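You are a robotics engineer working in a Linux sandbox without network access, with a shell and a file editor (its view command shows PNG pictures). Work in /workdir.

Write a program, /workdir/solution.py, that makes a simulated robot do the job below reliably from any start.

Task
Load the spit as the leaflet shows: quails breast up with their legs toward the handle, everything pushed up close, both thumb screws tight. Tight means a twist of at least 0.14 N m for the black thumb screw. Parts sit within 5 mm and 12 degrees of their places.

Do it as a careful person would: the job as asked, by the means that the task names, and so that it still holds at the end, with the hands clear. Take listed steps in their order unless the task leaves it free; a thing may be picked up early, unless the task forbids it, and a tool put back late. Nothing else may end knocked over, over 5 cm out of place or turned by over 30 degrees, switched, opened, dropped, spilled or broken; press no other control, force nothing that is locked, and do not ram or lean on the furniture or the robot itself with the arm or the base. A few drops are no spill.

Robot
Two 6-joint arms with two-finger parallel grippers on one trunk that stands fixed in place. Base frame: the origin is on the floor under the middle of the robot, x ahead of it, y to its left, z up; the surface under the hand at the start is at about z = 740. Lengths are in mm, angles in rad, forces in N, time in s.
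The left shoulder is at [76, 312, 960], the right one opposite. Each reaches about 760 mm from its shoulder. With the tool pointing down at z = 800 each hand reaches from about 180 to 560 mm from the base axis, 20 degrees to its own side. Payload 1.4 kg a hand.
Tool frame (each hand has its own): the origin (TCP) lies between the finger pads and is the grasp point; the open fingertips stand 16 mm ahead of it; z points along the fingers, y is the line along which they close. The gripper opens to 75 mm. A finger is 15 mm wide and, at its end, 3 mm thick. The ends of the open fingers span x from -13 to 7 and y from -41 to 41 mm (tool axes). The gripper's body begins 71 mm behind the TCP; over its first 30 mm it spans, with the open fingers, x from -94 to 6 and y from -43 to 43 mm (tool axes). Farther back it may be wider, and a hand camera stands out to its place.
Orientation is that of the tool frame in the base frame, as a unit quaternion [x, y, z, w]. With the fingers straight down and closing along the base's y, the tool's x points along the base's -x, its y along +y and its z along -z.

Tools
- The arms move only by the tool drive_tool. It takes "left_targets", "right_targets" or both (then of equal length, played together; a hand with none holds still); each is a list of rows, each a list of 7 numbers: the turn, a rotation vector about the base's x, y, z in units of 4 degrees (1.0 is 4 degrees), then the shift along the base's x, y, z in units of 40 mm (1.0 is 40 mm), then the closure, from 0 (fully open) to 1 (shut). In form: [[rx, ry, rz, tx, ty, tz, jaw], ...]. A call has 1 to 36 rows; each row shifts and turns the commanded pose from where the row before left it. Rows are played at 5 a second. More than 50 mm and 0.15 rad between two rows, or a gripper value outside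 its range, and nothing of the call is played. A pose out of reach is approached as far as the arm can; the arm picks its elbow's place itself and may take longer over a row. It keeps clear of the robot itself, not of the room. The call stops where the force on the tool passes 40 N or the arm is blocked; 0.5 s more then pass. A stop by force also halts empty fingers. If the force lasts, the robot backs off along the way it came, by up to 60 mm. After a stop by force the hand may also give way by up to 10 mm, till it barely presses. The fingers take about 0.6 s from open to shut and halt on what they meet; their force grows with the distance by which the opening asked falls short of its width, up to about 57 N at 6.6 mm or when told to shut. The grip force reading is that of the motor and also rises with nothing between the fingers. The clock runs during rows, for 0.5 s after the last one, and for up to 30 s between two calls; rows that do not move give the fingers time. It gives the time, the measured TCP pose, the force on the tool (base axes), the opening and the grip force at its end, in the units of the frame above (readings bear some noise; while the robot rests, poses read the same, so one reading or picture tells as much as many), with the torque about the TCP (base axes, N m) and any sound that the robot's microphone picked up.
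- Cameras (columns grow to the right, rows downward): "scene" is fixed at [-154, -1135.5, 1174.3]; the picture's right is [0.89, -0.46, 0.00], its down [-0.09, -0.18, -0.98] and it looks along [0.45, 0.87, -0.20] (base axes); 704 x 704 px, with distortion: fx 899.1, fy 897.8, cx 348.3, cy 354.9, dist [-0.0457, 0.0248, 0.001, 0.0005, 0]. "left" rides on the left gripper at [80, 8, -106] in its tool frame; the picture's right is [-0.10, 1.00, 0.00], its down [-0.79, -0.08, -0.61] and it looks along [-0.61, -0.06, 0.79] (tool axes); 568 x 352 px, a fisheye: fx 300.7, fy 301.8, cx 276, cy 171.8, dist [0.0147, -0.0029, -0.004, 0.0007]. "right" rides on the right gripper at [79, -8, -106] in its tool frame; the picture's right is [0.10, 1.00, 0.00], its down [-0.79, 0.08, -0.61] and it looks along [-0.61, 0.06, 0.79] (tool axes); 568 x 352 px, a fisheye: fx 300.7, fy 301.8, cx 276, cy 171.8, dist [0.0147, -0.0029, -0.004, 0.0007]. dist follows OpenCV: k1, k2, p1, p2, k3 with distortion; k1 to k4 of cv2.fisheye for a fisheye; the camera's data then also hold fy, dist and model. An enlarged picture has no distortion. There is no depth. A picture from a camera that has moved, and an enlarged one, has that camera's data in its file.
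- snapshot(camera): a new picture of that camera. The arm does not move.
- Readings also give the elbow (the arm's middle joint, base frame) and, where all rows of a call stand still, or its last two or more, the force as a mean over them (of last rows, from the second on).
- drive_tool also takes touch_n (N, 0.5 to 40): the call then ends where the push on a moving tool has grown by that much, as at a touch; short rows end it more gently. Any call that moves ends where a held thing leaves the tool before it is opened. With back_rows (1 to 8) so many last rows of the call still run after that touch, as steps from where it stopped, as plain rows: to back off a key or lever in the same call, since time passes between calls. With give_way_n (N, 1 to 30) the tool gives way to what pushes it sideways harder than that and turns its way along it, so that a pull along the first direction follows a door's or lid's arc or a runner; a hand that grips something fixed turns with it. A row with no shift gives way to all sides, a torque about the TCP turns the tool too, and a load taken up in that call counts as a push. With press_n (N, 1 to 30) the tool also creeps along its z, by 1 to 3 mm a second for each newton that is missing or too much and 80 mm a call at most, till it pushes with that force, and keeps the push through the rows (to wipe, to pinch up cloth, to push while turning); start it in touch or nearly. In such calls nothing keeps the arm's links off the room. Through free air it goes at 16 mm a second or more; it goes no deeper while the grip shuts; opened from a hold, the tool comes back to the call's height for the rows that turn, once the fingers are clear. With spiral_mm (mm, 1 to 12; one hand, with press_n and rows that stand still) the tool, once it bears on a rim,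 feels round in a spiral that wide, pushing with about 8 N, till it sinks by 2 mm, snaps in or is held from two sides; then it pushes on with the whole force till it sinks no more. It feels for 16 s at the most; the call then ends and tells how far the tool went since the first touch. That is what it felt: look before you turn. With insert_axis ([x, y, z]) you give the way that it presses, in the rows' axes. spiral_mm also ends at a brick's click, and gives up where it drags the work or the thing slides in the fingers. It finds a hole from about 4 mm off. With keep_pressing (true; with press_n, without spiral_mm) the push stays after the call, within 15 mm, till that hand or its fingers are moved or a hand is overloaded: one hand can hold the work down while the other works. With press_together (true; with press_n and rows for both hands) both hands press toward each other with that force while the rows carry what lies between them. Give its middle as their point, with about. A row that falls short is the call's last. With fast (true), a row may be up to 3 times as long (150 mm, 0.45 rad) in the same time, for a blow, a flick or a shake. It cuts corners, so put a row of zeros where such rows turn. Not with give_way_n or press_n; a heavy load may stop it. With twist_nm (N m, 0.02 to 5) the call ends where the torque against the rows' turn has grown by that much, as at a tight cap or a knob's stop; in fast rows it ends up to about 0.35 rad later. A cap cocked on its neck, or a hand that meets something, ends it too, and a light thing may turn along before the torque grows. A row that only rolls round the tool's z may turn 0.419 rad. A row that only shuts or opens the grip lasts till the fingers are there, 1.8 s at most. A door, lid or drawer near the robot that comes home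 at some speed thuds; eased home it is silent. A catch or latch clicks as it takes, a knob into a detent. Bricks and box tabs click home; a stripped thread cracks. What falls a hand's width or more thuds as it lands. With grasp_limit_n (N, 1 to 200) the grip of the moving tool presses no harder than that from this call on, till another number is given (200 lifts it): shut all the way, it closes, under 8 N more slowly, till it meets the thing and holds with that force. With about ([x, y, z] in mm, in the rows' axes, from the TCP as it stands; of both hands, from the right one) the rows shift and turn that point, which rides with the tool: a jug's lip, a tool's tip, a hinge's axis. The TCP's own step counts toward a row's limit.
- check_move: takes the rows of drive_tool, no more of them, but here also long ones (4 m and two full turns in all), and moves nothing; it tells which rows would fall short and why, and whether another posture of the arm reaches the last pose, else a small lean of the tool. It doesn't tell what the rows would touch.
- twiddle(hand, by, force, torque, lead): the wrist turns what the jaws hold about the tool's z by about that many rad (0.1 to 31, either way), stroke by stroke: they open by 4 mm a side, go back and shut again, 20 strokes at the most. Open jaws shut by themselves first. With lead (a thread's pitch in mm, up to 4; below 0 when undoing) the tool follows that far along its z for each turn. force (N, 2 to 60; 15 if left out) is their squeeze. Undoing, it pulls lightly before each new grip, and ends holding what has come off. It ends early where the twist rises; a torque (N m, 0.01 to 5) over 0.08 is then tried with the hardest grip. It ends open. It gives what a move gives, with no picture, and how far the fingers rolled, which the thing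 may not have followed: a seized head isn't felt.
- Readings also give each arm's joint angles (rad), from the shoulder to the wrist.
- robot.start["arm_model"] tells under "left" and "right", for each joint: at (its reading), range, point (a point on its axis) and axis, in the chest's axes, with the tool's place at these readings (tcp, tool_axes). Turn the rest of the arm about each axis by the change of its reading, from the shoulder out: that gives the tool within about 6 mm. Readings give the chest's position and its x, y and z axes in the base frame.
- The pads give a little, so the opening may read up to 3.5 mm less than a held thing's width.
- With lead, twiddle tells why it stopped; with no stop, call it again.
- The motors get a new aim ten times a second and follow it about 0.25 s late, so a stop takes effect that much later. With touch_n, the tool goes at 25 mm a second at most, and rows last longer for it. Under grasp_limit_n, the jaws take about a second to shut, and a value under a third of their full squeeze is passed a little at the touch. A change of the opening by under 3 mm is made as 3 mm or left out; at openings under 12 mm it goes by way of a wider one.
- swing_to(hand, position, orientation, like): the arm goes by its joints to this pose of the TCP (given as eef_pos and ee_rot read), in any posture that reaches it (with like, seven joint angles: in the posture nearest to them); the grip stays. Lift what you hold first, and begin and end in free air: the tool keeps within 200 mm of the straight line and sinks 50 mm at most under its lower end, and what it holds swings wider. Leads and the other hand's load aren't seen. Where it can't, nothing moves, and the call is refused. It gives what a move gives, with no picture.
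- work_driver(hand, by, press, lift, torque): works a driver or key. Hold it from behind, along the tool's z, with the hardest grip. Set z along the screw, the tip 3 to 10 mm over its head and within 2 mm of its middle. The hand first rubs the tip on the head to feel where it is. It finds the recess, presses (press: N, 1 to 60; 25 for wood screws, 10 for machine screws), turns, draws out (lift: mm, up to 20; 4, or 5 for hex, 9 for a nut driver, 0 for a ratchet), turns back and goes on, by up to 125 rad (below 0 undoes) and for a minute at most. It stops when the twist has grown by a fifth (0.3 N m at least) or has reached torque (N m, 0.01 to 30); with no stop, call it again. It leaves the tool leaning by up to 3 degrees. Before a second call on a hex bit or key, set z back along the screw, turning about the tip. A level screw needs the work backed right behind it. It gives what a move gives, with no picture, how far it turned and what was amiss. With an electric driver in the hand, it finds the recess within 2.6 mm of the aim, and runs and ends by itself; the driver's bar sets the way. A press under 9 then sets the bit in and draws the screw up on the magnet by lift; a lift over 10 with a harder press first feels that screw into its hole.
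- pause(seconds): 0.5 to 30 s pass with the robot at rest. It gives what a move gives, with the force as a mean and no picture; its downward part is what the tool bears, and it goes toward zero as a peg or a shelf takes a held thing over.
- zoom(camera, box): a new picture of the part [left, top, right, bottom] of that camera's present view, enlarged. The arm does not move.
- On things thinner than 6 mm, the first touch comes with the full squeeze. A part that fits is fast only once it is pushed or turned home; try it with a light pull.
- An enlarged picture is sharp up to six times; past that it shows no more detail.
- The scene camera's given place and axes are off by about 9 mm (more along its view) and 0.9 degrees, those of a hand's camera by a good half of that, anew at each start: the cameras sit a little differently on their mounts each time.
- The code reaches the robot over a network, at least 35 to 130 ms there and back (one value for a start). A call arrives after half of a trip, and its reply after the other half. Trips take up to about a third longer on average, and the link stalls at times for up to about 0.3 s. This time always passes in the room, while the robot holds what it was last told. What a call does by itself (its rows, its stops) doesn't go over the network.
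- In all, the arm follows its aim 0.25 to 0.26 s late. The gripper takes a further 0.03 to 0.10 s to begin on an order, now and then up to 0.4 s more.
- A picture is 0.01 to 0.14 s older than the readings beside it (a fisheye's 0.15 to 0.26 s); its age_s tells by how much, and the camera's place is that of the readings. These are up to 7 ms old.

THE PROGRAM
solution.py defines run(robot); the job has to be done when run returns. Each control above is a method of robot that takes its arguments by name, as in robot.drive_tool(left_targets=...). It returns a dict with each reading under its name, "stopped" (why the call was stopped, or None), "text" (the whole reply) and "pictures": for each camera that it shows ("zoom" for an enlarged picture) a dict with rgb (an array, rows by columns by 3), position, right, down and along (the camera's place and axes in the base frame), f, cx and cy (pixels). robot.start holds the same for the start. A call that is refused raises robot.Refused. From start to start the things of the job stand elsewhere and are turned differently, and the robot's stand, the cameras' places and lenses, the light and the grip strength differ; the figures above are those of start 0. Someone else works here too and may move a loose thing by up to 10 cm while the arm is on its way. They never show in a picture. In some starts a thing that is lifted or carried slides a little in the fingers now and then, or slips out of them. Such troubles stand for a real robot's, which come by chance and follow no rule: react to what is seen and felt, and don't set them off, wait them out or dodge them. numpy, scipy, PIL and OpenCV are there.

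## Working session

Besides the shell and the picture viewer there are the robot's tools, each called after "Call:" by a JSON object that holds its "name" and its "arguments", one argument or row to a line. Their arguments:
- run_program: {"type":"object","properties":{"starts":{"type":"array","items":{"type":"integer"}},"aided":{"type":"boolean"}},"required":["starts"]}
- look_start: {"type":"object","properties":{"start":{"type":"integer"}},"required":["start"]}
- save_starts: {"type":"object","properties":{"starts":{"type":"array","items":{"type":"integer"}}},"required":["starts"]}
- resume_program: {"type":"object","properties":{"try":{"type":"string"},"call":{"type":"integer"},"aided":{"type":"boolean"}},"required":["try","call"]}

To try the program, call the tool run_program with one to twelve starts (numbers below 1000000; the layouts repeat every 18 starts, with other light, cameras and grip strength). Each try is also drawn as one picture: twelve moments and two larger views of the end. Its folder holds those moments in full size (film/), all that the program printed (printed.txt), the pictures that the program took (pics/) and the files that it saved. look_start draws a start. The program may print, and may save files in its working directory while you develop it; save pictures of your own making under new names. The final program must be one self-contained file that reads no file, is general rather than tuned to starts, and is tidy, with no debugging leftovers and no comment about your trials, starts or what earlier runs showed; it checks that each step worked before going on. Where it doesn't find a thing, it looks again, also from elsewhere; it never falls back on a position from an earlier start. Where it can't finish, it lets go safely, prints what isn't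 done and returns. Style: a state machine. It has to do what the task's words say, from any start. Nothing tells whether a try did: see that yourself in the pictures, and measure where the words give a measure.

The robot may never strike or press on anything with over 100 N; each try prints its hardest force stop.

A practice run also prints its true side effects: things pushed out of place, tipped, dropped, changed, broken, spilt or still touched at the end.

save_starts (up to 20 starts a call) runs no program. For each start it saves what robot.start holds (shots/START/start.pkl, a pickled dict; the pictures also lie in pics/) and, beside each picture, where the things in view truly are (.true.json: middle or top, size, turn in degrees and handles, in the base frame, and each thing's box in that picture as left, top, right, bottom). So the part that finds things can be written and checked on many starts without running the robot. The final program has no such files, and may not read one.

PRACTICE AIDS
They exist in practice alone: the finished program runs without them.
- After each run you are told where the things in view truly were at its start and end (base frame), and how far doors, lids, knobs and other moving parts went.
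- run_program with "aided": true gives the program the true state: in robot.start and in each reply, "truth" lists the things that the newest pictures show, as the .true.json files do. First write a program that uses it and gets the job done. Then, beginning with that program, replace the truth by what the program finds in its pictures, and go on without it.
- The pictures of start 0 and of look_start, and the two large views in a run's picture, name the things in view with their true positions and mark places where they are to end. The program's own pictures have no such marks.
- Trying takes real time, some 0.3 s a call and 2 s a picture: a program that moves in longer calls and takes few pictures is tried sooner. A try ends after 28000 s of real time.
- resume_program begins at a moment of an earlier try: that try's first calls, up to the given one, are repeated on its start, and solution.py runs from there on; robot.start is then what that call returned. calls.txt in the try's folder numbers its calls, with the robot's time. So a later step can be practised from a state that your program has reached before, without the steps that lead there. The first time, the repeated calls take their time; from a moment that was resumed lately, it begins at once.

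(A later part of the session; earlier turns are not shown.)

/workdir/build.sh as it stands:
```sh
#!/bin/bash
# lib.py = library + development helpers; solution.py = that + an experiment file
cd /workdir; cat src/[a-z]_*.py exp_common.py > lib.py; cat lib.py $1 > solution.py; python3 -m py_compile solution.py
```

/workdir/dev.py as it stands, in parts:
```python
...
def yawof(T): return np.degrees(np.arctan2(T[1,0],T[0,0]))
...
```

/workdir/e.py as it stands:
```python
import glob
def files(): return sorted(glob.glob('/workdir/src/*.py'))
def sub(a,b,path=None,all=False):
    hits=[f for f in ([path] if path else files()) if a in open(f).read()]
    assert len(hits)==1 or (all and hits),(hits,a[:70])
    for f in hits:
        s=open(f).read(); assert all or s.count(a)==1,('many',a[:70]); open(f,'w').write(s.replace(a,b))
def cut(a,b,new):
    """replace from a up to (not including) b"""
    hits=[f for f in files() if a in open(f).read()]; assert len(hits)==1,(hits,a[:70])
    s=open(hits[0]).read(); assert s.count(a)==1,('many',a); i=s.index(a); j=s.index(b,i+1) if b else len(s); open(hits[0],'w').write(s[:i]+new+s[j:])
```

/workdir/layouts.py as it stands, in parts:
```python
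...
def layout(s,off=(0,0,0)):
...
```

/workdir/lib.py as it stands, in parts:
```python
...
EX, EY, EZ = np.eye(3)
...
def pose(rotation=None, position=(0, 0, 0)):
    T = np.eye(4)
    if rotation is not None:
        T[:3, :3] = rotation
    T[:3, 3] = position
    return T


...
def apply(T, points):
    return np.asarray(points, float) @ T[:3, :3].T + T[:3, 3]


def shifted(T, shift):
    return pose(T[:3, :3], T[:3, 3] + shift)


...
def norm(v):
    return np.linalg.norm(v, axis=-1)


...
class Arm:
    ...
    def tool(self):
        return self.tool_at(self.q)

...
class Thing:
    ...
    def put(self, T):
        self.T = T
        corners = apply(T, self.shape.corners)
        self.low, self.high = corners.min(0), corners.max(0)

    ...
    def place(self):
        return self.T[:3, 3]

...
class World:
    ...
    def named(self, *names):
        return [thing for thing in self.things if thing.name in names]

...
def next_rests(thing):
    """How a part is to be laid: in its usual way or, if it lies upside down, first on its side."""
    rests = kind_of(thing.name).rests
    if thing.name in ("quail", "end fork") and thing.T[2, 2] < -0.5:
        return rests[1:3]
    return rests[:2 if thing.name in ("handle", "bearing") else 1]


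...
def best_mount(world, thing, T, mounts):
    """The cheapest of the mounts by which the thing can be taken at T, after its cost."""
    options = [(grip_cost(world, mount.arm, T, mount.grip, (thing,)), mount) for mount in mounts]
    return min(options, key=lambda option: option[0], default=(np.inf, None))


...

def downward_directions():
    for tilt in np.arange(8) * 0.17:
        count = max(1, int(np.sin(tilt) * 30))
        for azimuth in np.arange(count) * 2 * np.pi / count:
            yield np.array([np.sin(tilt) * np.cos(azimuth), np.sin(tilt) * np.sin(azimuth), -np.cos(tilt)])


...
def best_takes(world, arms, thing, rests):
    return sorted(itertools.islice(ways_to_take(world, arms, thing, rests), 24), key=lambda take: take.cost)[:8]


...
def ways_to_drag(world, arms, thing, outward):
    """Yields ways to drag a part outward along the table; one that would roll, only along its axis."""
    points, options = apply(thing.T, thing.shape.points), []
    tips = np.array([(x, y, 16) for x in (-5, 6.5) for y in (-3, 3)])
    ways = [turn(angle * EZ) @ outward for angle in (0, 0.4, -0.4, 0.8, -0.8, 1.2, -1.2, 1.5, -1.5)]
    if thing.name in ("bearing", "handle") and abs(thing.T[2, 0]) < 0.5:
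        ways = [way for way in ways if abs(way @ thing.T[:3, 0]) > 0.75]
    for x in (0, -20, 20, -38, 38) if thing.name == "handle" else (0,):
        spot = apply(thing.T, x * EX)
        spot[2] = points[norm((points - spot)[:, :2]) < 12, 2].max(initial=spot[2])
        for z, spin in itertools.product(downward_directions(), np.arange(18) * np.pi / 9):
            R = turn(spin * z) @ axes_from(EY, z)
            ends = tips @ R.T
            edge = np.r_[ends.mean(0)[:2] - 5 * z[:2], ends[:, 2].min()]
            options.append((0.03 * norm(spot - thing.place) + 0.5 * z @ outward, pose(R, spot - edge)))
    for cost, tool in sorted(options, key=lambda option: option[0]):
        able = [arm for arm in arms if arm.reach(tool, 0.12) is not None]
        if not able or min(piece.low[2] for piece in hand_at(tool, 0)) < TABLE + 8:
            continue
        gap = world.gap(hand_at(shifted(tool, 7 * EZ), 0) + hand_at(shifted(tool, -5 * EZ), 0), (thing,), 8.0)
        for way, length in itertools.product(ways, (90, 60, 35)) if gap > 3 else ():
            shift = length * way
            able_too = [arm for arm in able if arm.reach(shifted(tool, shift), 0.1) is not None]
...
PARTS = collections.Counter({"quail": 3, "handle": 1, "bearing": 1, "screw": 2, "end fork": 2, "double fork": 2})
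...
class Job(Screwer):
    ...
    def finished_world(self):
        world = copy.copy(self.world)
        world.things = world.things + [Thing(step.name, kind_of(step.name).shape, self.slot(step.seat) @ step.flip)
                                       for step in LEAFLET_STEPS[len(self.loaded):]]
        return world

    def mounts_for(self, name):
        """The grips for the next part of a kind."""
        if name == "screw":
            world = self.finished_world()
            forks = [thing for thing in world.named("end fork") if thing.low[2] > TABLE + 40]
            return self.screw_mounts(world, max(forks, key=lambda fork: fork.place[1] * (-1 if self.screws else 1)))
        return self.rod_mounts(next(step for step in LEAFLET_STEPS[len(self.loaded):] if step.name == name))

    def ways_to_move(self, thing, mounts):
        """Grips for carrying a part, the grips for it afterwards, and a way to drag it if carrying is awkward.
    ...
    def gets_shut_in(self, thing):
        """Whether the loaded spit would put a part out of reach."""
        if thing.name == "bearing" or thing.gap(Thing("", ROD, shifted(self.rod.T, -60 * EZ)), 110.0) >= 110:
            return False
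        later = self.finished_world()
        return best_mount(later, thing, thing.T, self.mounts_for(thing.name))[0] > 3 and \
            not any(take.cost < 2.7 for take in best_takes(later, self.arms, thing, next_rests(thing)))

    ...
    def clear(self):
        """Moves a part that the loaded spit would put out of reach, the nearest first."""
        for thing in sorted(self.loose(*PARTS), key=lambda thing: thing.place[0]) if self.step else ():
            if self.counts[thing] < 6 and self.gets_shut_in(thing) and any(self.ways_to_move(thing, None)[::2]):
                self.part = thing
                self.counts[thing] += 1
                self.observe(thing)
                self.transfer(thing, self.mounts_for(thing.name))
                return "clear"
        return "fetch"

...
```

```bash
cd /workdir && grep -A14 "layout 14" m1.txt; cat > t42.py <<'E'
from layouts import *
j=layout(14); j.counts=collections.Counter(); j.screws=[]; j.loaded=[]; j.length=448.
for t in j.world.things[3:]: print(t.name,t.place,'%.0f'%yawof(t.T))
later=j.finished_world()
for t in j.world.named('double fork'):
    print(t.place,j.gets_shut_in(t),best_mount(later,t,t.T,j.mounts_for(t.name))[0],[round(k.cost,1) for k in best_takes(later,j.arms,t,next_rests(t))],[round(k.cost,1) for k in best_takes(j.world,j.arms,t,next_rests(t))])
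    w=j.ways_to_move(t,None); print(len(w[0]),w[2])
E
timeout 200 python3 t42.py; grep -h "double fork" runs/04[67]_start14/log.txt | head -8 | cut -c1-200
```

```text
== layout 14 [590. 240. 820.]
   transfer end fork [519.  469.5] -> [400. -60.] fetch 1s
   spike right look -0.01 z [-32.4  35.5 -31.2]
   spike right look 0.28 z [-16.9  35.3 -41.9]
Trouble in state fetch: no hand gets at the double fork
   end recover 5 0 changes 3 calls 239 rows 1814 pics 52 cpu 76 routes 58 1s
end fork [631.2  11.5 751. ] 118
double fork [400.  87. 751.] -53
double fork [635. 104. 751.] -159
quail [ 418.  -193.   765.5] -68
quail [ 455.  -313.   765.5] -77
quail [ 494.  -433.   765.5] -69
handle [ 696. -381.  753.] 57
screw [383.1 430.5 753.4] -86
screw [504.6 204.8 752.9] -119
tray [ 455. -312.  747.] -72
holder [390. 315. 749.] -90
leaflet [807.8 -19.6 740. ] -92
stand [590. 240. 820.] -90
rod [590. 240. 820.] -90
  91   identify 7 [392.0 86.0] 2 0.52 double fork [398.7 88.5 752.5] x[-33.7 46.3 0.0] z[-0.2 -0.1 57.3] TRUE [400, 87, 751] y-53 t0
  91   identify 7 [642.0 92.0] 2 0.49 double fork [634.0 105.6 749.7] x[-51.8 -24.6 -0.1] z[0.0 -0.3 57.3] TRUE [635, 104, 751] y-159 t0
  91   identify 7 [432.0 -128.0] 2 0.41 double fork [452.2 -167.6 757.0] x[18.5 -54.2 0.7] z[-0.4 0.6 57.3] TRUE [400, 87, 751] y-53 t0
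  91   identify 7 [778.0 -196.0] 2 0.44 double fork [787.9 -186.5 752.0] x[2.2 57.3 0.3] z[3.0 -0.4 57.2] TRUE [635, 104, 751] y-159 t0
  91   identify 7 [784.0 -68.0] 2 0.56 double fork [798.4 -61.4 749.5] x[-1.8 -57.3 -0.7] z[4.2 -0.8 57.1] TRUE [635, 104, 751] y-159 t0
  91   identify 7 [780.0 -152.0] 2 0.49 double fork [797.9 -158.3 746.8] x[5.7 57.0 -0.7] z[3.0 0.4 57.2] TRUE [635, 104, 751] y-159 t0
 101   fit_at_spot double fork 0.36 [517.5 472.1 751.9] y-37.8 r[0.1 -0.4 -4.1] d[1.5 -0.8 -0.9] TRUE [635, 104, 751] y-159 t0
 111   identify 3 [798.4 -61.4] 2 0.00 double fork [827.3 -40.9 759.3] x[-54.5 -17.8 -0.3] z[-0.3 -0.1 57.3] TRUE [635, 104, 751] y-159 t0Traceback (most recent call last):
  File "/workdir/t42.py", line 4, in <module>
    later=j.finished_world()
          ^^^^^^^^^^^^^^^^
AttributeError: 'Loader' object has no attribute 'finished_world'
```

```bash
cd /workdir && cat layouts.py; cat > t42.py <<'E'
from layouts import *
def job(n):
    j=layout(n); j.__class__=Job; j.counts=collections.Counter(); j.screws=[]; j.loaded=[]; j.length=448.; return j
if __name__=='__main__':
  j=job(14); later=j.finished_world()
  for t in j.world.named('double fork','end fork'):
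    print(t.name,t.place,j.gets_shut_in(t),best_mount(later,t,t.T,j.mounts_for(t.name))[0],[round(float(k.cost),1) for k in best_takes(later,j.arms,t,next_rests(t))],[round(float(k.cost),1) for k in best_takes(j.world,j.arms,t,next_rests(t))])
    w=j.ways_to_move(t,None); print(len(w[0]),w[2])
E
timeout 200 python3 t42.py; grep -h "transfer\|dragged" runs/04[567]_start14/log.txt | cut -c1-150
```

```text
from dev import *
import json,glob
class A:
    def __init__(s,name,side): s.name=name; s.side=side; s.base=np.eye(4); s.offsets=np.zeros(6); s.held=None; s.width=75; s.shift=np.zeros(3)
    shift_at=Arm.shift_at; reach=Arm.reach; tool_at=Arm.tool_at
def truth_of(s):
    seen={}
    return pickle.load(open(f'/workdir/surveys/seen.pkl','rb'))[s]
def job0(s): return pickle.load(open('/workdir/surveys/furniture.pkl','rb'))[s]['collar']
def layout(s,off=(0,0,0)):
    job=Loader.__new__(Loader); job.arms=[A('left',1),A('right',-1)]; W=job.world=World(); job.loaded=[]; job.length=451.
    T=truth_of(s); tr=lambda n:[t for t in T if n in t['name']]
    def add(name,shape,t,yaw=0,loc=(0,0,0)):
        th=Thing(name,shape,flat(np.array(t['centre'])+off,deg(t['yaw']+yaw))@pose(None,loc)); W.things.append(th); return th
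    add('bearing',BEARING,tr('bearing')[0])
    for t in tr('end fork'): add('end fork',END_FORK,t,0,(-17.5,0,-5))
    for t in tr('double'): add('double fork',DOUBLE_FORK,t)
    for t in tr('raw quail'): add('quail',QUAIL,t,0,(0,0,-5.5))
    for t in tr('handle'): add('handle',HANDLE,t)
    for t in tr('black'):
        J=load_state(f'/workdir/surveys/job{s}.pkl'); P=np.array(t['centre'])-job0(s)+J.rod.place; m=min(J.world.named('screw'),key=lambda k:norm(k.place-P))
        R=m.T[:3,:3] if norm(m.place-P)<50 else turn(np.pi/2*EY); W.things.append(Thing('screw',SCREW,pose(R,t['centre'])@pose(None,(-13.5,0,0))))
    qs=tr('raw quail'); add('tray',TRAY,tr('tray')[0] if tr('tray') else dict(centre=np.mean([q['centre'] for q in qs],0)-[0,0,24],yaw=np.mean([q['yaw'] for q in qs])-1)); h=add('holder',HOLDER,tr('holder')[0])
    F=pickle.load(open('/workdir/surveys/furniture.pkl','rb'))[s]; c=F['collar']+[0,0,1]; W.things.append(Thing('leaflet',LEAFLET,F['leaflet'])); W.border=F['border']
    S=flat(np.array(c)+off,deg(-90)); job.rod=Thing('rod',ROD,S); W.things+=[Thing('stand',STAND,S),job.rod]
    return job
end fork [519.  469.5 751. ] False inf [0.7, 0.7, 0.8, 0.9, 1.0, 1.1, 1.1, 1.1] [0.7, 0.7, 0.8, 0.9, 1.0, 1.1, 1.1, 1.1]
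8 None
end fork [631.2  11.5 751. ] True inf [] []
0 None
double fork [400.  87. 751.] False 0.2893903803446912 [0.3, 0.6, 0.8, 0.8, 0.8, 0.9, 0.9, 0.9] [0.3, 0.6, 0.8, 0.8, 0.8, 0.9, 0.9, 0.9]
8 None
double fork [635. 104. 751.] True inf [] []
0 None
 250   transfer left c0.9 [0.1 4.8 13.3] x[0.0 50.5 -27.0] z[-0.6 -27.0 -50.5] to [400.0 -60.0 751.0] x[57.3 0.0 0.0] z[0.0 0.0 57.3] 0.2s
 260 TROUBLE Missing the end fork has slipped out of the left hand ['fetch', 'transfer', 'put_down', 'go', 'travel', 'followed', 'follow']
 281   transfer left c2.3 [0.0 -17.2 13.3] x[0.0 41.8 39.2] z[14.1 38.0 -40.5] to [470.0 -60.0 756.0] x[28.7 -49.6 0.0] z[21.6 12.5 51.6] 0.2s
```

```bash
cd /workdir && cat > t43.py <<'E'
from t42 import *
for n in map(int,sys.argv[1:]):
  j=job(n); later=j.finished_world()
  for t in j.world.named(*PARTS):
    if t.place[0]<j.rod.place[0]-40 and t.place[0]<580: continue
    m=best_mount(j.world,t,t.T,j.mounts_for(t.name))[0]
    if m<3 and not j.gets_shut_in(t): continue
    w=j.ways_to_move(t,None)
    if not w[0] or w[0][0].cost>2.7: print(n,j.rod.place[:2],t.name,t.place[:2],'%.0f'%yawof(t.T),'m%.1f'%m,[round(float(k.cost),1) for k in w[0][:3]],w[2] and ('drag',round(w[2].cost,1),w[2].shift),flush=True)
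E
(timeout 500 python3 t43.py 0 1 2 3 4 5 6 7 8 > m1.txt 2>&1 & timeout 500 python3 t43.py 9 10 11 12 13 14 15 16 17 > m2.txt 2>&1; wait); cat m1.txt m2.txt
```

```text
3 [540. 240.] end fork [569.2 187.9] 67 minf [3.2, 4.0, 4.5] None
3 [540. 240.] double fork [638.  38.] -69 minf [3.5, 3.5, 3.5] None
4 [490. 390.] quail [451. -35.] -89 m1.9 [2.9, 3.0, 3.0] None
5 [540. 240.] double fork [ 552. -114.] 11 minf [4.1, 4.3, 4.4] None
5 [540. 240.] screw [639.4 154.9] -31 minf [3.4, 3.5, 3.7] None
8 [540. 340.] double fork [534. 233.] -103 minf [3.3, 3.4, 3.6] None
9 [540. 140.] double fork [583.  13.] -133 minf [5.6] None
10 [540. 240.] screw [592.1 219. ] -154 minf [3.0, 3.4, 5.3] None
11 [540. 290.] double fork [552. 243.] -135 minf [4.2, 4.3, 4.4] None
13 [590. 340.] double fork [625. 145.] 59 minf [] None
14 [590. 240.] end fork [631.2  11.5] 118 minf [] None
14 [590. 240.] double fork [635. 104.] -159 minf [] None
14 [590. 240.] handle [ 696. -381.] 57 minf [2.8, 3.2, 3.3] None
16 [540. 290.] double fork [585. -15.] 107 minf [3.4, 6.2] None
17 [590. 190.] end fork [606.2  -3.1] -43 minf [] ('drag', np.float64(-3.4), array([-90.,  -0.,   0.]))
17 [590. 190.] double fork [673.  79.] 180 minf [3.5, 4.5, 6.3] None
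17 [590. 190.] handle [ 634. -146.] 101 minf [] ('drag', np.float64(-0.1), array([-32.6, -83.9,   0. ]))
```

```bash
cd /workdir && for s in 13 9 12; do echo == $s; grep "dragged\|observe.*fork\|TROUBLE" runs/046_start$s/log.txt | sed 's/r\[[^]]*\] d\[[^]]*\]//' | cut -c1-135 | head -12; done; grep -n "spot\b" old/src_046/h_plans.py ed7.py 2>/dev/null | head; ls old
```

```text
== 13
 120   observe double fork 0.43 [623.0 144.5 748.5] y59.2  TRUE [625, 145, 751] y59 t0
 130   dragged double fork left [591.4 131.1 765.1] x[4.8 55.1 -14.8] z[47.3 -12.1 -30.0] [-82.7 35.5 0.0] [534.1 177.8 751.3]
 233   observe end fork 0.81 [434.1 509.7 748.0] y-174.0  TRUE [417, 509, 756] y-174 t0
 261   observe end fork 0.77 [399.5 150.3 752.4] y0.4  TRUE [420, 153, 756] y0 t0
 278 TROUBLE Dropped the end fork has slipped out of the right hand ['mount', 'thread', 'go', 'travel', 'followed', 'follow']
 291   observe end fork 0.25 [411.2 101.6 752.5] y-0.7  TRUE [437, 160, 754] y141 t90
 291 TROUBLE Missing the end fork is not where it was ['_run_module_as_main', '_run_code', '<module>', 'recover', 'observe']
 313   observe end fork 0.61 [551.3 463.6 749.6] y3.5  TRUE [570, 466, 756] y5 t0
 328 TROUBLE Dropped the end fork has slipped out of the left hand ['fetch', 'transfer', 'put_down', 'go', 'travel', 'followed', 'follo
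 342   observe end fork 0.21 [515.0 -0.6 752.9] y-93.1  TRUE [593, 4, 754] y-27 t90
 342 TROUBLE Missing the end fork is not where it was ['_run_module_as_main', '_run_code', '<module>', 'recover', 'observe']
 366   observe end fork 0.36 [629.1 146.2 750.9] y-122.0  TRUE [593, 4, 754] y-27 t90
== 9
 120   observe double fork 0.68 [580.8 15.6 747.1] y47.1  TRUE [583, 13, 751] y-133 t0
 131   dragged double fork right [549.8 2.8 761.5] x[13.3 -51.5 -21.4] z[42.8 23.5 -30.0] [-62.6 -64.7 0.0] [516.3 -40.7 747.1]
 138   observe double fork 0.68 [529.1 -43.0 752.0] y47.5  TRUE [532, -44, 751] y-132 t0
 260   observe end fork 0.75 [491.6 -167.9 750.9] y-61.9  TRUE [503, -184, 756] y-62 t0
 284   observe end fork 0.82 [470.8 -161.3 751.8] y-90.0  TRUE [474, -180, 756] y-90 t0
 488   observe double fork 0.46 [402.7 -99.8 752.7] y11.2  TRUE [407, -100, 751] y-172 t0
 540 TROUBLE Trouble the double fork does not go onto the rod ['_run_module_as_main', '_run_code', '<module>', 'mount', 'thread']
 551 TROUBLE Missing the double fork is not seen on the rod ['_run_code', '<module>', 'recover', 'seek_on_rod', 'measure_on_rod']
 557 TROUBLE Missing the double fork is not seen on the rod ['_run_code', '<module>', 'recover', 'seek_on_rod', 'measure_on_rod']
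 563 TROUBLE Missing the double fork is not seen on the rod ['_run_code', '<module>', 'recover', 'seek_on_rod', 'measure_on_rod']
 569 TROUBLE Missing the double fork is not seen on the rod ['_run_code', '<module>', 'recover', 'seek_on_rod', 'measure_on_rod']
 575 TROUBLE Missing the double fork is not seen on the rod ['_run_code', '<module>', 'recover', 'seek_on_rod', 'measure_on_rod']
== 12
 156   observe double fork 0.65 [604.5 9.1 750.9] y-105.2  TRUE [609, 7, 751] y75 t0
 168 TROUBLE Trouble the fingers did not get hold of the double fork ['clear', 'transfer', 'lift', 'take', 'failure']
 180   observe double fork 0.18 [604.9 17.5 744.5] y-90.6  TRUE [615, 18, 751] y107 t0
 187   observe double fork 0.63 [609.3 19.7 751.5] y107.5  TRUE [615, 18, 751] y107 t0
 195 TROUBLE Trouble the fingers did not get hold of the double fork ['clear', 'transfer', 'lift', 'take', 'failure']
 207   observe double fork 0.33 [623.4 13.5 756.1] y100.6  TRUE [634, 12, 751] y101 t0
 214   observe double fork 0.62 [629.2 14.1 750.1] y-79.1  TRUE [634, 12, 751] y101 t0
 227   dragged double fork left [620.0 13.5 774.6] x[-15.0 49.6 -24.4] z[48.8 0.0 -30.0] [-35.0 -0.0 -0.0] [598.7 18.3 750.1]
 234   observe double fork 0.62 [601.6 16.3 751.0] y-79.2  TRUE [604, 16, 751] y101 t0
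 248 TROUBLE Dropped the double fork has slipped out of the left hand ['clear', 'transfer', 'put_down', 'go', 'travel', 'followed', 'fo
 261   observe double fork 0.36 [600.2 31.5 752.1] y-70.7  TRUE [606, 29, 751] y107 t0
 268   observe double fork 0.61 [603.5 31.3 748.7] y107.9  TRUE [606, 29, 751] y107 t0
boxcam.py
exp1.py
exp2.py
exp3.py
exp4.py
geo.py
kin.py
sfm.py
src_047
src_ctx10
src_ctx11
src_ctx13
src_ctx5
src_ctx6
src_ctx7
src_ctx8
src_v1
state043
t1.py
t10.py
t11.py
t12.py
t13.py
t14.py
t15.py
t16.py
t17.py
t18.py
t2.py
t3.py
t4.py
t5.py
t6.py
t7.py
t8.py
t9.py
```

```bash
cd /workdir && python3 -c "
import cv2
im=cv2.imread('start0/pics/000_scene.png'); print(im.shape)
cv2.imwrite('v/a.png',cv2.resize(im[60:400,250:590],(800,800),interpolation=cv2.INTER_CUBIC))"
```

```text
(704, 704, 3)
```

View /workdir/v/a.png

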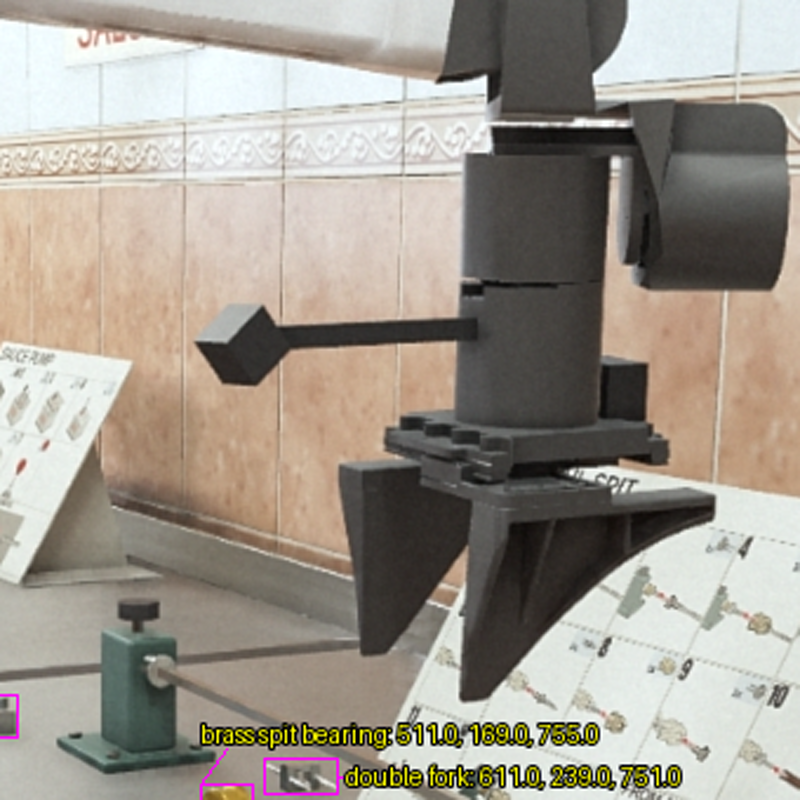

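```bash
cd /workdir && cat > ed11.py <<'E'
from e import *
sub('''def downward_directions():
    for tilt in np.arange(8) * 0.17:
''','''def downward_directions(*flatter):
    for tilt in np.r_[np.arange(8) * 0.17, flatter]:
''')
sub('''    for x in (0, -20, 20, -38, 38) if thing.name == "handle" else (0,):
        spot = apply(thing.T, x * EX)
''','''    offsets = np.outer((0, -20, 20, -38, 38), thing.T[:3, 0]) if thing.name == "handle" else np.outer((0, 6), outward)
    for spot in thing.place + offsets if ways else ():
''')
sub('''itertools.product(downward_directions(), np.arange(18) * np.pi / 9):''','''itertools.product(downward_directions(1.27, 1.35), np.arange(20) * np.pi / 10):''')
sub('''            options.append((0.03 * norm(spot - thing.place) + 0.5 * z @ outward, pose(R, spot - edge)))''','''            options.append((0.05 * norm((spot - thing.place)[:2]) + 0.5 * z @ outward, pose(R, spot - edge)))''')
E
python3 ed11.py && ./build.sh exp9.py && time (timeout 500 python3 t43.py 9 13  > m1.txt 2>&1 & timeout 500 python3 t43.py 14 17 > m2.txt 2>&1; wait); cat m1.txt m2.txt
```

```text
9 [540. 140.] double fork [583.  13.] -133 minf [5.6] None
13 [590. 340.] double fork [625. 145.] 59 minf [] ('drag', np.float64(-1.5), array([-60.,  -0.,   0.]))
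14 [590. 240.] end fork [631.2  11.5] 118 minf [] ('drag', np.float64(-2.9), array([-90.,  -0.,   0.]))
14 [590. 240.] double fork [635. 104.] -159 minf [] ('drag', np.float64(-2.8), array([-90.,  -0.,   0.]))
14 [590. 240.] handle [ 696. -381.] 57 minf [2.8, 3.2, 3.3] None
17 [590. 190.] end fork [606.2  -3.1] -43 minf [] ('drag', np.float64(-4.1), array([-90.,  -0.,   0.]))
17 [590. 190.] double fork [673.  79.] 180 minf [3.5, 4.5, 6.3] None
17 [590. 190.] handle [ 634. -146.] 101 minf [] ('drag', np.float64(0.4), array([-32.6, -83.9,   0. ]))
real	0m17.515s
user	0m28.295s
sys	0m0.092s
```

```bash
cd /workdir && cat > t44.py <<'E'
from t42 import *
for n,name,p in eval(sys.argv[1]):
  j=job(n); t=min(j.world.named(name),key=lambda t:norm(t.place[:2]-p)); T0=t.T; res=[]
  for d in [(0,0,0),(3,0,2),(6,0,2),(10,0,0),(15,0,0),(20,0,0),(30,0,0),(40,0,0),(-10,0,0),(-25,0,0)]:
    t.put(shifted(T0,d)); w=j.ways_to_move(t,None)
    res.append('%s:'%(d[0],)+('D%.0f/%.0f'%(norm(w[2].shift),57.3*np.arccos(-w[2].tool[2,2])) if w[2] else 'T%.1f'%w[0][0].cost if w[0] else '--'))
  print(n,name,p,' '.join(res),flush=True)
E
(timeout 500 python3 t44.py "[(13,'double fork',(625,145)),(14,'end fork',(631,11)),(14,'double fork',(635,104)),(16,'double fork',(585,-15))]"  > m1.txt 2>&1 & timeout 500 python3 t44.py "[(17,'end fork',(606,0)),(17,'double fork',(673,79)),(9,'double fork',(583,13)),(3,'double fork',(638,38))]" > m2.txt 2>&1; wait); cat m1.txt m2.txt
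```

```text
13 double fork (625, 145) 0:D60/73 3:D60/73 6:T4.4 10:T4.1 15:T4.9 20:T3.9 30:T3.4 40:T2.8 -10:D90/68 -25:T3.7
14 end fork (631, 11) 0:D90/77 3:T4.6 6:T4.9 10:-- 15:D90/49 20:D60/49 30:D90/49 40:D60/49 -10:T5.3 -25:T4.0
14 double fork (635, 104) 0:D90/73 3:D90/73 6:T6.0 10:D90/73 15:T5.8 20:T5.5 30:T3.9 40:T3.9 -10:D90/68 -25:T4.4
16 double fork (585, -15) 0:T3.4 3:T3.3 6:T3.6 10:T4.0 15:T3.4 20:T3.3 30:T3.8 40:T3.8 -10:-- -25:--
17 end fork (606, 0) 0:D90/77 3:D90/77 6:D90/77 10:D90/77 15:D90/77 20:D90/77 30:-- 40:D60/49 -10:T6.3 -25:T3.1
17 double fork (673, 79) 0:T3.5 3:T4.1 6:T4.6 10:T4.5 15:T4.2 20:T5.4 30:T5.4 40:T6.6 -10:T3.4 -25:T4.3
9 double fork (583, 13) 0:T5.6 3:T4.5 6:T4.3 10:T4.1 15:T3.6 20:T3.7 30:T3.5 40:T3.5 -10:T5.5 -25:T3.8
3 double fork (638, 38) 0:T3.5 3:T3.0 6:T3.4 10:T3.7 15:T3.8 20:T3.6 30:T3.5 40:T4.1 -10:T2.8 -25:T3.0
```

```bash
cd /workdir && cat > ed12.py <<'E'
from e import *
sub('''            if self.counts[thing] < 6 and self.gets_shut_in(thing) and any(self.ways_to_move(thing, None)[::2]):
''','''            if self.counts[thing] < 8 and self.gets_shut_in(thing) and \\
                    (self.counts[thing] < 2 or any(self.ways_to_move(thing, None)[::2])):
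''')
E
python3 ed12.py && ./build.sh exp9.py && (timeout 500 python3 mock.py 13 2 9 > m1.txt 2>&1 & timeout 500 python3 mock.py 14 4 11 > m2.txt 2>&1; wait); cat m1.txt m2.txt | grep -v "spike\|swing"
```

```text
== layout 13 [590. 340. 820.]
   DRAG
   transfer double fork [625. 145.] -> [565. 145.] clear 5s
   lift cost 2.9 double fork left transfer
   transfer double fork [565. 145.] -> [540.  10.] clear 3s
   transfer bearing [421. 322.] -> [400. 150.] fetch 4s
   transfer end fork [552.6 464.5] -> [400. 150.] fetch 3s
   transfer double fork [471. 243.] -> [540.  10.] fetch 3s
   transfer end fork [434.4 510.8] -> [400. 150.] fetch 3s
   transfer handle [ 429. -375.] -> [435. 185.] fetch 2s
   end None 9 2 changes 5 calls 700 rows 6209 pics 145 cpu 58 routes 163 4s
== layout 2 [590. 290. 820.]
   transfer bearing [452. 380.] -> [505.  10.] fetch 3s
   transfer double fork [542. 157.] -> [505. -95.] fetch 2s
   transfer end fork [689.7 433.8] -> [ 505. -165.] fetch 2s
   transfer handle [ 592. -299.] -> [ 505. -165.] fetch 2s
   transfer screw [481.5 230.5] -> [505.  10.] fetch 1s
   end None 9 2 changes 5 calls 670 rows 5852 pics 136 cpu 41 routes 148 3s
== layout 9 [540. 140. 820.]
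   lift cost 5.6 double fork left transfer
   transfer double fork [583.  13.] -> [ 365. -130.] clear 5s
   transfer end fork [ 494.8 -168.5] -> [ 400. -130.] fetch 2s
   transfer handle [ 626. -556.] -> [ 400. -130.] fetch 1s
   transfer screw [415.5 244.7] -> [400.  10.] fetch 1s
   transfer screw [492.9 203. ] -> [400. -95.] fetch 1s
   end None 9 2 changes 2 calls 607 rows 5398 pics 133 cpu 72 routes 143 3s
== layout 14 [590. 240. 820.]
   DRAG
   transfer end fork [631.2  11.5] -> [541.2  11.5] clear 4s
Trouble in state clear: no hand gets at the double fork
   end recover 0 0 changes 0 calls 15 rows 185 pics 6 cpu 15 routes 8 0s
== layout 4 [490. 390. 820.]
   lift cost 3.0 quail right transfer
   transfer quail [451. -35.] -> [330. -60.] clear 1s
   transfer bearing [522. 335.] -> [330.  45.] fetch 2s
   transfer double fork [541. 231.] -> [330. -25.] fetch 5s
   transfer end fork [591.7 412.5] -> [330. -60.] fetch 1s
   transfer screw [419.7 191.9] -> [400. 150.] fetch 1s
   transfer screw [310.3 366.3] -> [330.  10.] fetch 1s
   end None 9 2 changes 5 calls 657 rows 5892 pics 141 cpu 70 routes 155 4s
== layout 11 [540. 290. 820.]
   lift cost 4.3 double fork left transfer
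   transfer double fork [552. 243.] -> [400. 115.] clear 10s
   transfer double fork [631. 108.] -> [505. -95.] clear 2s
   transfer bearing [441. 413.] -> [470. -25.] fetch 2s
   transfer end fork [449.7  47.7] -> [400.  10.] fetch 2s
   transfer end fork [599.8 493. ] -> [400.  10.] fetch 3s
   transfer screw [395.2 179.5] -> [400. 150.] fetch 1s
   transfer screw [346.2  68.3] -> [400.  10.] fetch 1s
   end None 9 2 changes 4 calls 670 rows 6040 pics 146 cpu 52 routes 163 4s
```

```bash
cd /workdir && ls && wc -l src/*.py && cat build.sh exp9.py && cat mock.py | head -120
```

```text
L
LG
__pycache__
build.sh
dev.py
e.py
ed1.py
ed10.py
ed11.py
ed12.py
ed2.py
ed3.py
ed4.py
ed5.py
ed6.py
ed7.py
ed8.py
ed9.py
exp10.py
exp5.py
exp6.py
exp7.py
exp8.py
exp9.py
exp_common.py
layouts.py
lg.py
lib.py
lint.py
m1.txt
m2.py
m2.txt
mj.py
mock.py
mont.py
mp.py
o1.txt
o2.txt
old
pics
q1.py
q2.py
q3.py
q4.py
q5.py
q6.py
q7.py
qb.py
qe.py
qm.py
qm2.py
qm3.py
qo.py
qt.py
qt2.py
qt3.py
qt4.py
qt5.py
qt6.py
qv.py
rodcases.pkl
runs
screw_dev.py
shots
show_truth.py
skills_dev.py
solution.py
src
start0
state
surveys
t1.py
t10.py
t11.py
t12.py
t13.py
t14.py
t15.py
t16.py
t17.py
t18.py
t19.py
t2.py
t20.py
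t21.py
t22.py
t23.py
t24.py
t25.py
t26.py
t27.py
t3.py
t30.py
t31.py
t32.py
t33.py
t34.py
t35.py
t36.py
t37.py
t38.py
t39.py
t4.py
t40.py
t41.py
t42.py
t43.py
t44.py
t5.py
t5m.py
t6.py
t7.py
t8.py
t9.py
tv.py
v
   170 src/a_base.py
   395 src/b_robot.py
   153 src/c_calib.py
   167 src/d_shapes.py
   138 src/e_fit.py
   185 src/f_world.py
   174 src/g_parts.py
   190 src/h_plans.py
   159 src/i_hands.py
   277 src/j_scan.py
   354 src/k_rod.py
   149 src/l_screws.py
   354 src/m_job.py
  2865 total
#!/bin/bash
# lib.py = library + development helpers; solution.py = that + an experiment file
cd /workdir; cat src/[a-z]_*.py exp_common.py > lib.py; cat lib.py $1 > solution.py; python3 -m py_compile solution.py

STOP_AT=None; MAX_TROUBLES=12; SHORT=[]; LIMIT=7000
def shorten():
    global LEAFLET_STEPS
    log('SHORT'); del LEAFLET_STEPS[2:7]
    LEAFLET_STEPS[2]=LEAFLET_STEPS[2]._replace(entry=0)
    def push(self):
        if len(self.loaded)==2: return 'inspect'
        self.push_home(self.part,self.step,self.flip,min(5*self.count("push the part home",6),25)); return 'inspect'
    def inspect(self,old=Job.inspect):
        if len(self.loaded)<2: return old(self)
        self.measure_on_rod(self.loaded[2:]+[self.part]); self.loaded.append(self.part); return 'fetch'
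    Job.push,Job.inspect=push,inspect
def run(robot):
    spy(); robot,saved=restore(robot)
    job,state=saved or (Job(robot),'survey')
    if not saved: job.short=any(norm(np.subtract(robot.start['left_eef_pos'],p))<.3 for p in SHORT)
    if job.short: shorten()
    troubles=0; T0=time.time()
    try:
      while state and state!=STOP_AT:
        t0=time.time(); log('STATE',state,job.step.name if job.step else 'screw')
        state=job.enter(state); troubles+=state=='recover'
        if state not in('find_parts','finish',None): checkpoint(robot,'%s (%.0fs)'%(state,time.time()-t0),(job,state))
        if troubles>MAX_TROUBLES or time.time()-T0>LIMIT: print('cut off'); break
    except Exception: print(traceback.format_exc()[-500:]); log(traceback.format_exc())
    finally: log('SPENT %.0f'%(time.time()-T0),time.process_time(),dict(SPENT)); print('loaded',len(job.loaded),'screws',len(job.screws))
from layouts import *
import lib,traceback
G=lib.__dict__
G['FRICTION']*=0; G['SAG']*=0; G['BACKLASH']*=0; G['GIVE']*=0
start=pickle.load(open('shots/0/start.pkl','rb'))
class R:
    Refused=type('Refused',(Exception,),{})
    def __init__(s): s.start=start; s.calls=0; s.rows=0; s.pics=0
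JOB=[None]; VERB=os.environ.get('V')
def out(*a):
    if VERB: print(*a,flush=True)
def callers(): return [f.name for f in traceback.extract_stack()]
def drive(rows_of,**o):
    for arm,rows in rows_of.items():
        arm.robot.calls+=(len(rows)+35)//36; arm.robot.rows+=len(rows)
        was=arm.motors; arm.motors=arm.aim-arm.strain; arm.stopped=None
        arm.width=max(arm.opening,arm.held.hw if arm.held else 0)
        if arm.opening==0 and not arm.held:
            f=sys._getframe()
            while f:
                if f.f_code.co_name in('take','turn_knob') and 'use' not in callers():
                    arm.width=f.f_locals['option'].width-1
                    if 'thing' in f.f_locals: f.f_locals['thing'].hw=arm.width
                f=f.f_back
        if 'twist_nm' in o:
            arm.turns=getattr(arm,'turns',0)+sum(abs(r[2]) for r in rows)*deg(4)
            if arm.turns>37: arm.stopped='torque grew'; arm.motors=was
G['drive']=drive
def aims(s,path,load=None): return list(path)
Arm.aims_along=aims; Arm.learn_lag=lambda s,b:0; Arm.rest=lambda s:0
def zoom(s,p=None,size=0):
    s.robot.pics+=1; v=View(s.wide_picture,s.tool@s.mount); return v
Arm.zoom=Arm.snapshot=zoom
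G['locate']=lambda name,guesses,*a:(guesses[0],.9)
Loader.rod_error=lambda *a:np.zeros(3)
slide=Arm.slide
def slide2(arm,start,d,dist,limit,*a,**k):
    who=sys._getframe(1); j=JOB[0]
    if who.f_code.co_name in('push_home','spike','carry','stab'):
        s=who.f_locals['s'] if who.f_code.co_name=='push_home' else j.station(start@inverse(arm.grasp)); dist=min(dist,s-j.step.seat)
    if who.f_code.co_name=='put_down': dist=7
    if who.f_code.co_name=='drag': dist=6
    if who.f_code.co_name=='insert': dist=3+LEAD_IN
    return slide(arm,start,d,dist,limit,*a,**k)
Arm.slide=slide2
fb=Screwer.find_boss
def fb2(j,fork,arm,views,screws,spread):
    return apply(fork.T,BOSS_TOP*EZ)
Screwer.find_boss=fb2
sp=Loader.spike
def sp2(j,arm,step,o):
    print('   spike',arm.name,'look %.2f'%-unit((arm.grasp@arm.mount)[:3,3])[0],'z',arm.grasp[:3,2]*57.3); return sp(j,arm,step,o)
Loader.spike=sp2
ms=Screwer.measure_screw
def ms2(j,s,f):
    r=ms(j,s,f)
    for a in j.arms: a.turns=0
    return r
Screwer.measure_screw=ms2
route=World.route; STAT=[]
def route2(w,arm,goal,*a):
    t0=time.time(); p=route(w,arm,goal,*a); dt=time.time()-t0
    ends=min(w.arm_gap(arm,arm.q),w.arm_gap(arm,goal)); g=min(w.arm_gap(arm,q) for q in p[::2]+[goal]); STAT.append((dt,len(p)))
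    if g<min(ends,6)-2.5 or dt>4 or len(p)>80: print('   route gap %.1f ends %.1f rows %d %.1fs'%(g,ends,len(p),dt),callers()[-6:-2])
    return p
World.route=route2
tr=Job.transfer
def tr2(j,t,m):
    a=t.place[:2].copy(); t0=time.time(); tr(j,t,m); print('   transfer',t.name,a,'->',t.place[:2],sys._getframe(1).f_code.co_name,'%.0fs'%(time.time()-t0),flush=True)
Job.transfer=tr2
dr=Hands.drag
def dr2(j,*a): print('   DRAG'); dr(j,*a)
Hands.drag=dr2
lf=Hands.lift
def lf2(j,arm,t,o):
    c=grip_cost(j.world,arm,t.T,o,(t,))
    if c>2.8: print('   lift cost %.1f'%c,t.name,arm.name,sys._getframe(1).f_code.co_name)
    lf(j,arm,t,o)
Hands.lift=lf2
bs=Screwer.best_swing
def bs2(j,*a):
    r=bs(j,*a); print('   swing',r[0].name,'tilt %.2f'%(2*r[1].cost),'%.2f'%(r[2]-r[3])); return r
Screwer.best_swing=bs2
def mock(s):
    j0=layout(s); rb=R(); job=JOB[0]=Job(rb); job.world,job.rod,job.length=j0.world,j0.rod,448.
    for a in job.arms: a.in_step=True; a.motors=a.aim=SURVEY_JOINTS[-1].copy(); a.command=forward(a.aim,a.side)
    state='clear'; T0=time.time(); seq=[]; STAT.clear()
    print('== layout',s,job.rod.place,flush=True)
    while state and state not in('recover','give_up'):
        out(state,job.step.name if job.step else 'screw'); seq.append(state)
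        try: state=job.enter(state)
        except Exception: traceback.print_exc(limit=-4); break
    print('   end',state,len(job.loaded),len(job.screws),'changes',seq.count('change_hands'),'calls',rb.calls,'rows',rb.rows,'pics',rb.pics,'cpu %.0f'%(time.time()-T0),'routes %d %.0fs'%(len(STAT),sum(x[0] for x in STAT)),flush=True)
    return job
if __name__=='__main__':
    for s in map(int,sys.argv[1:]): mock(s)
```

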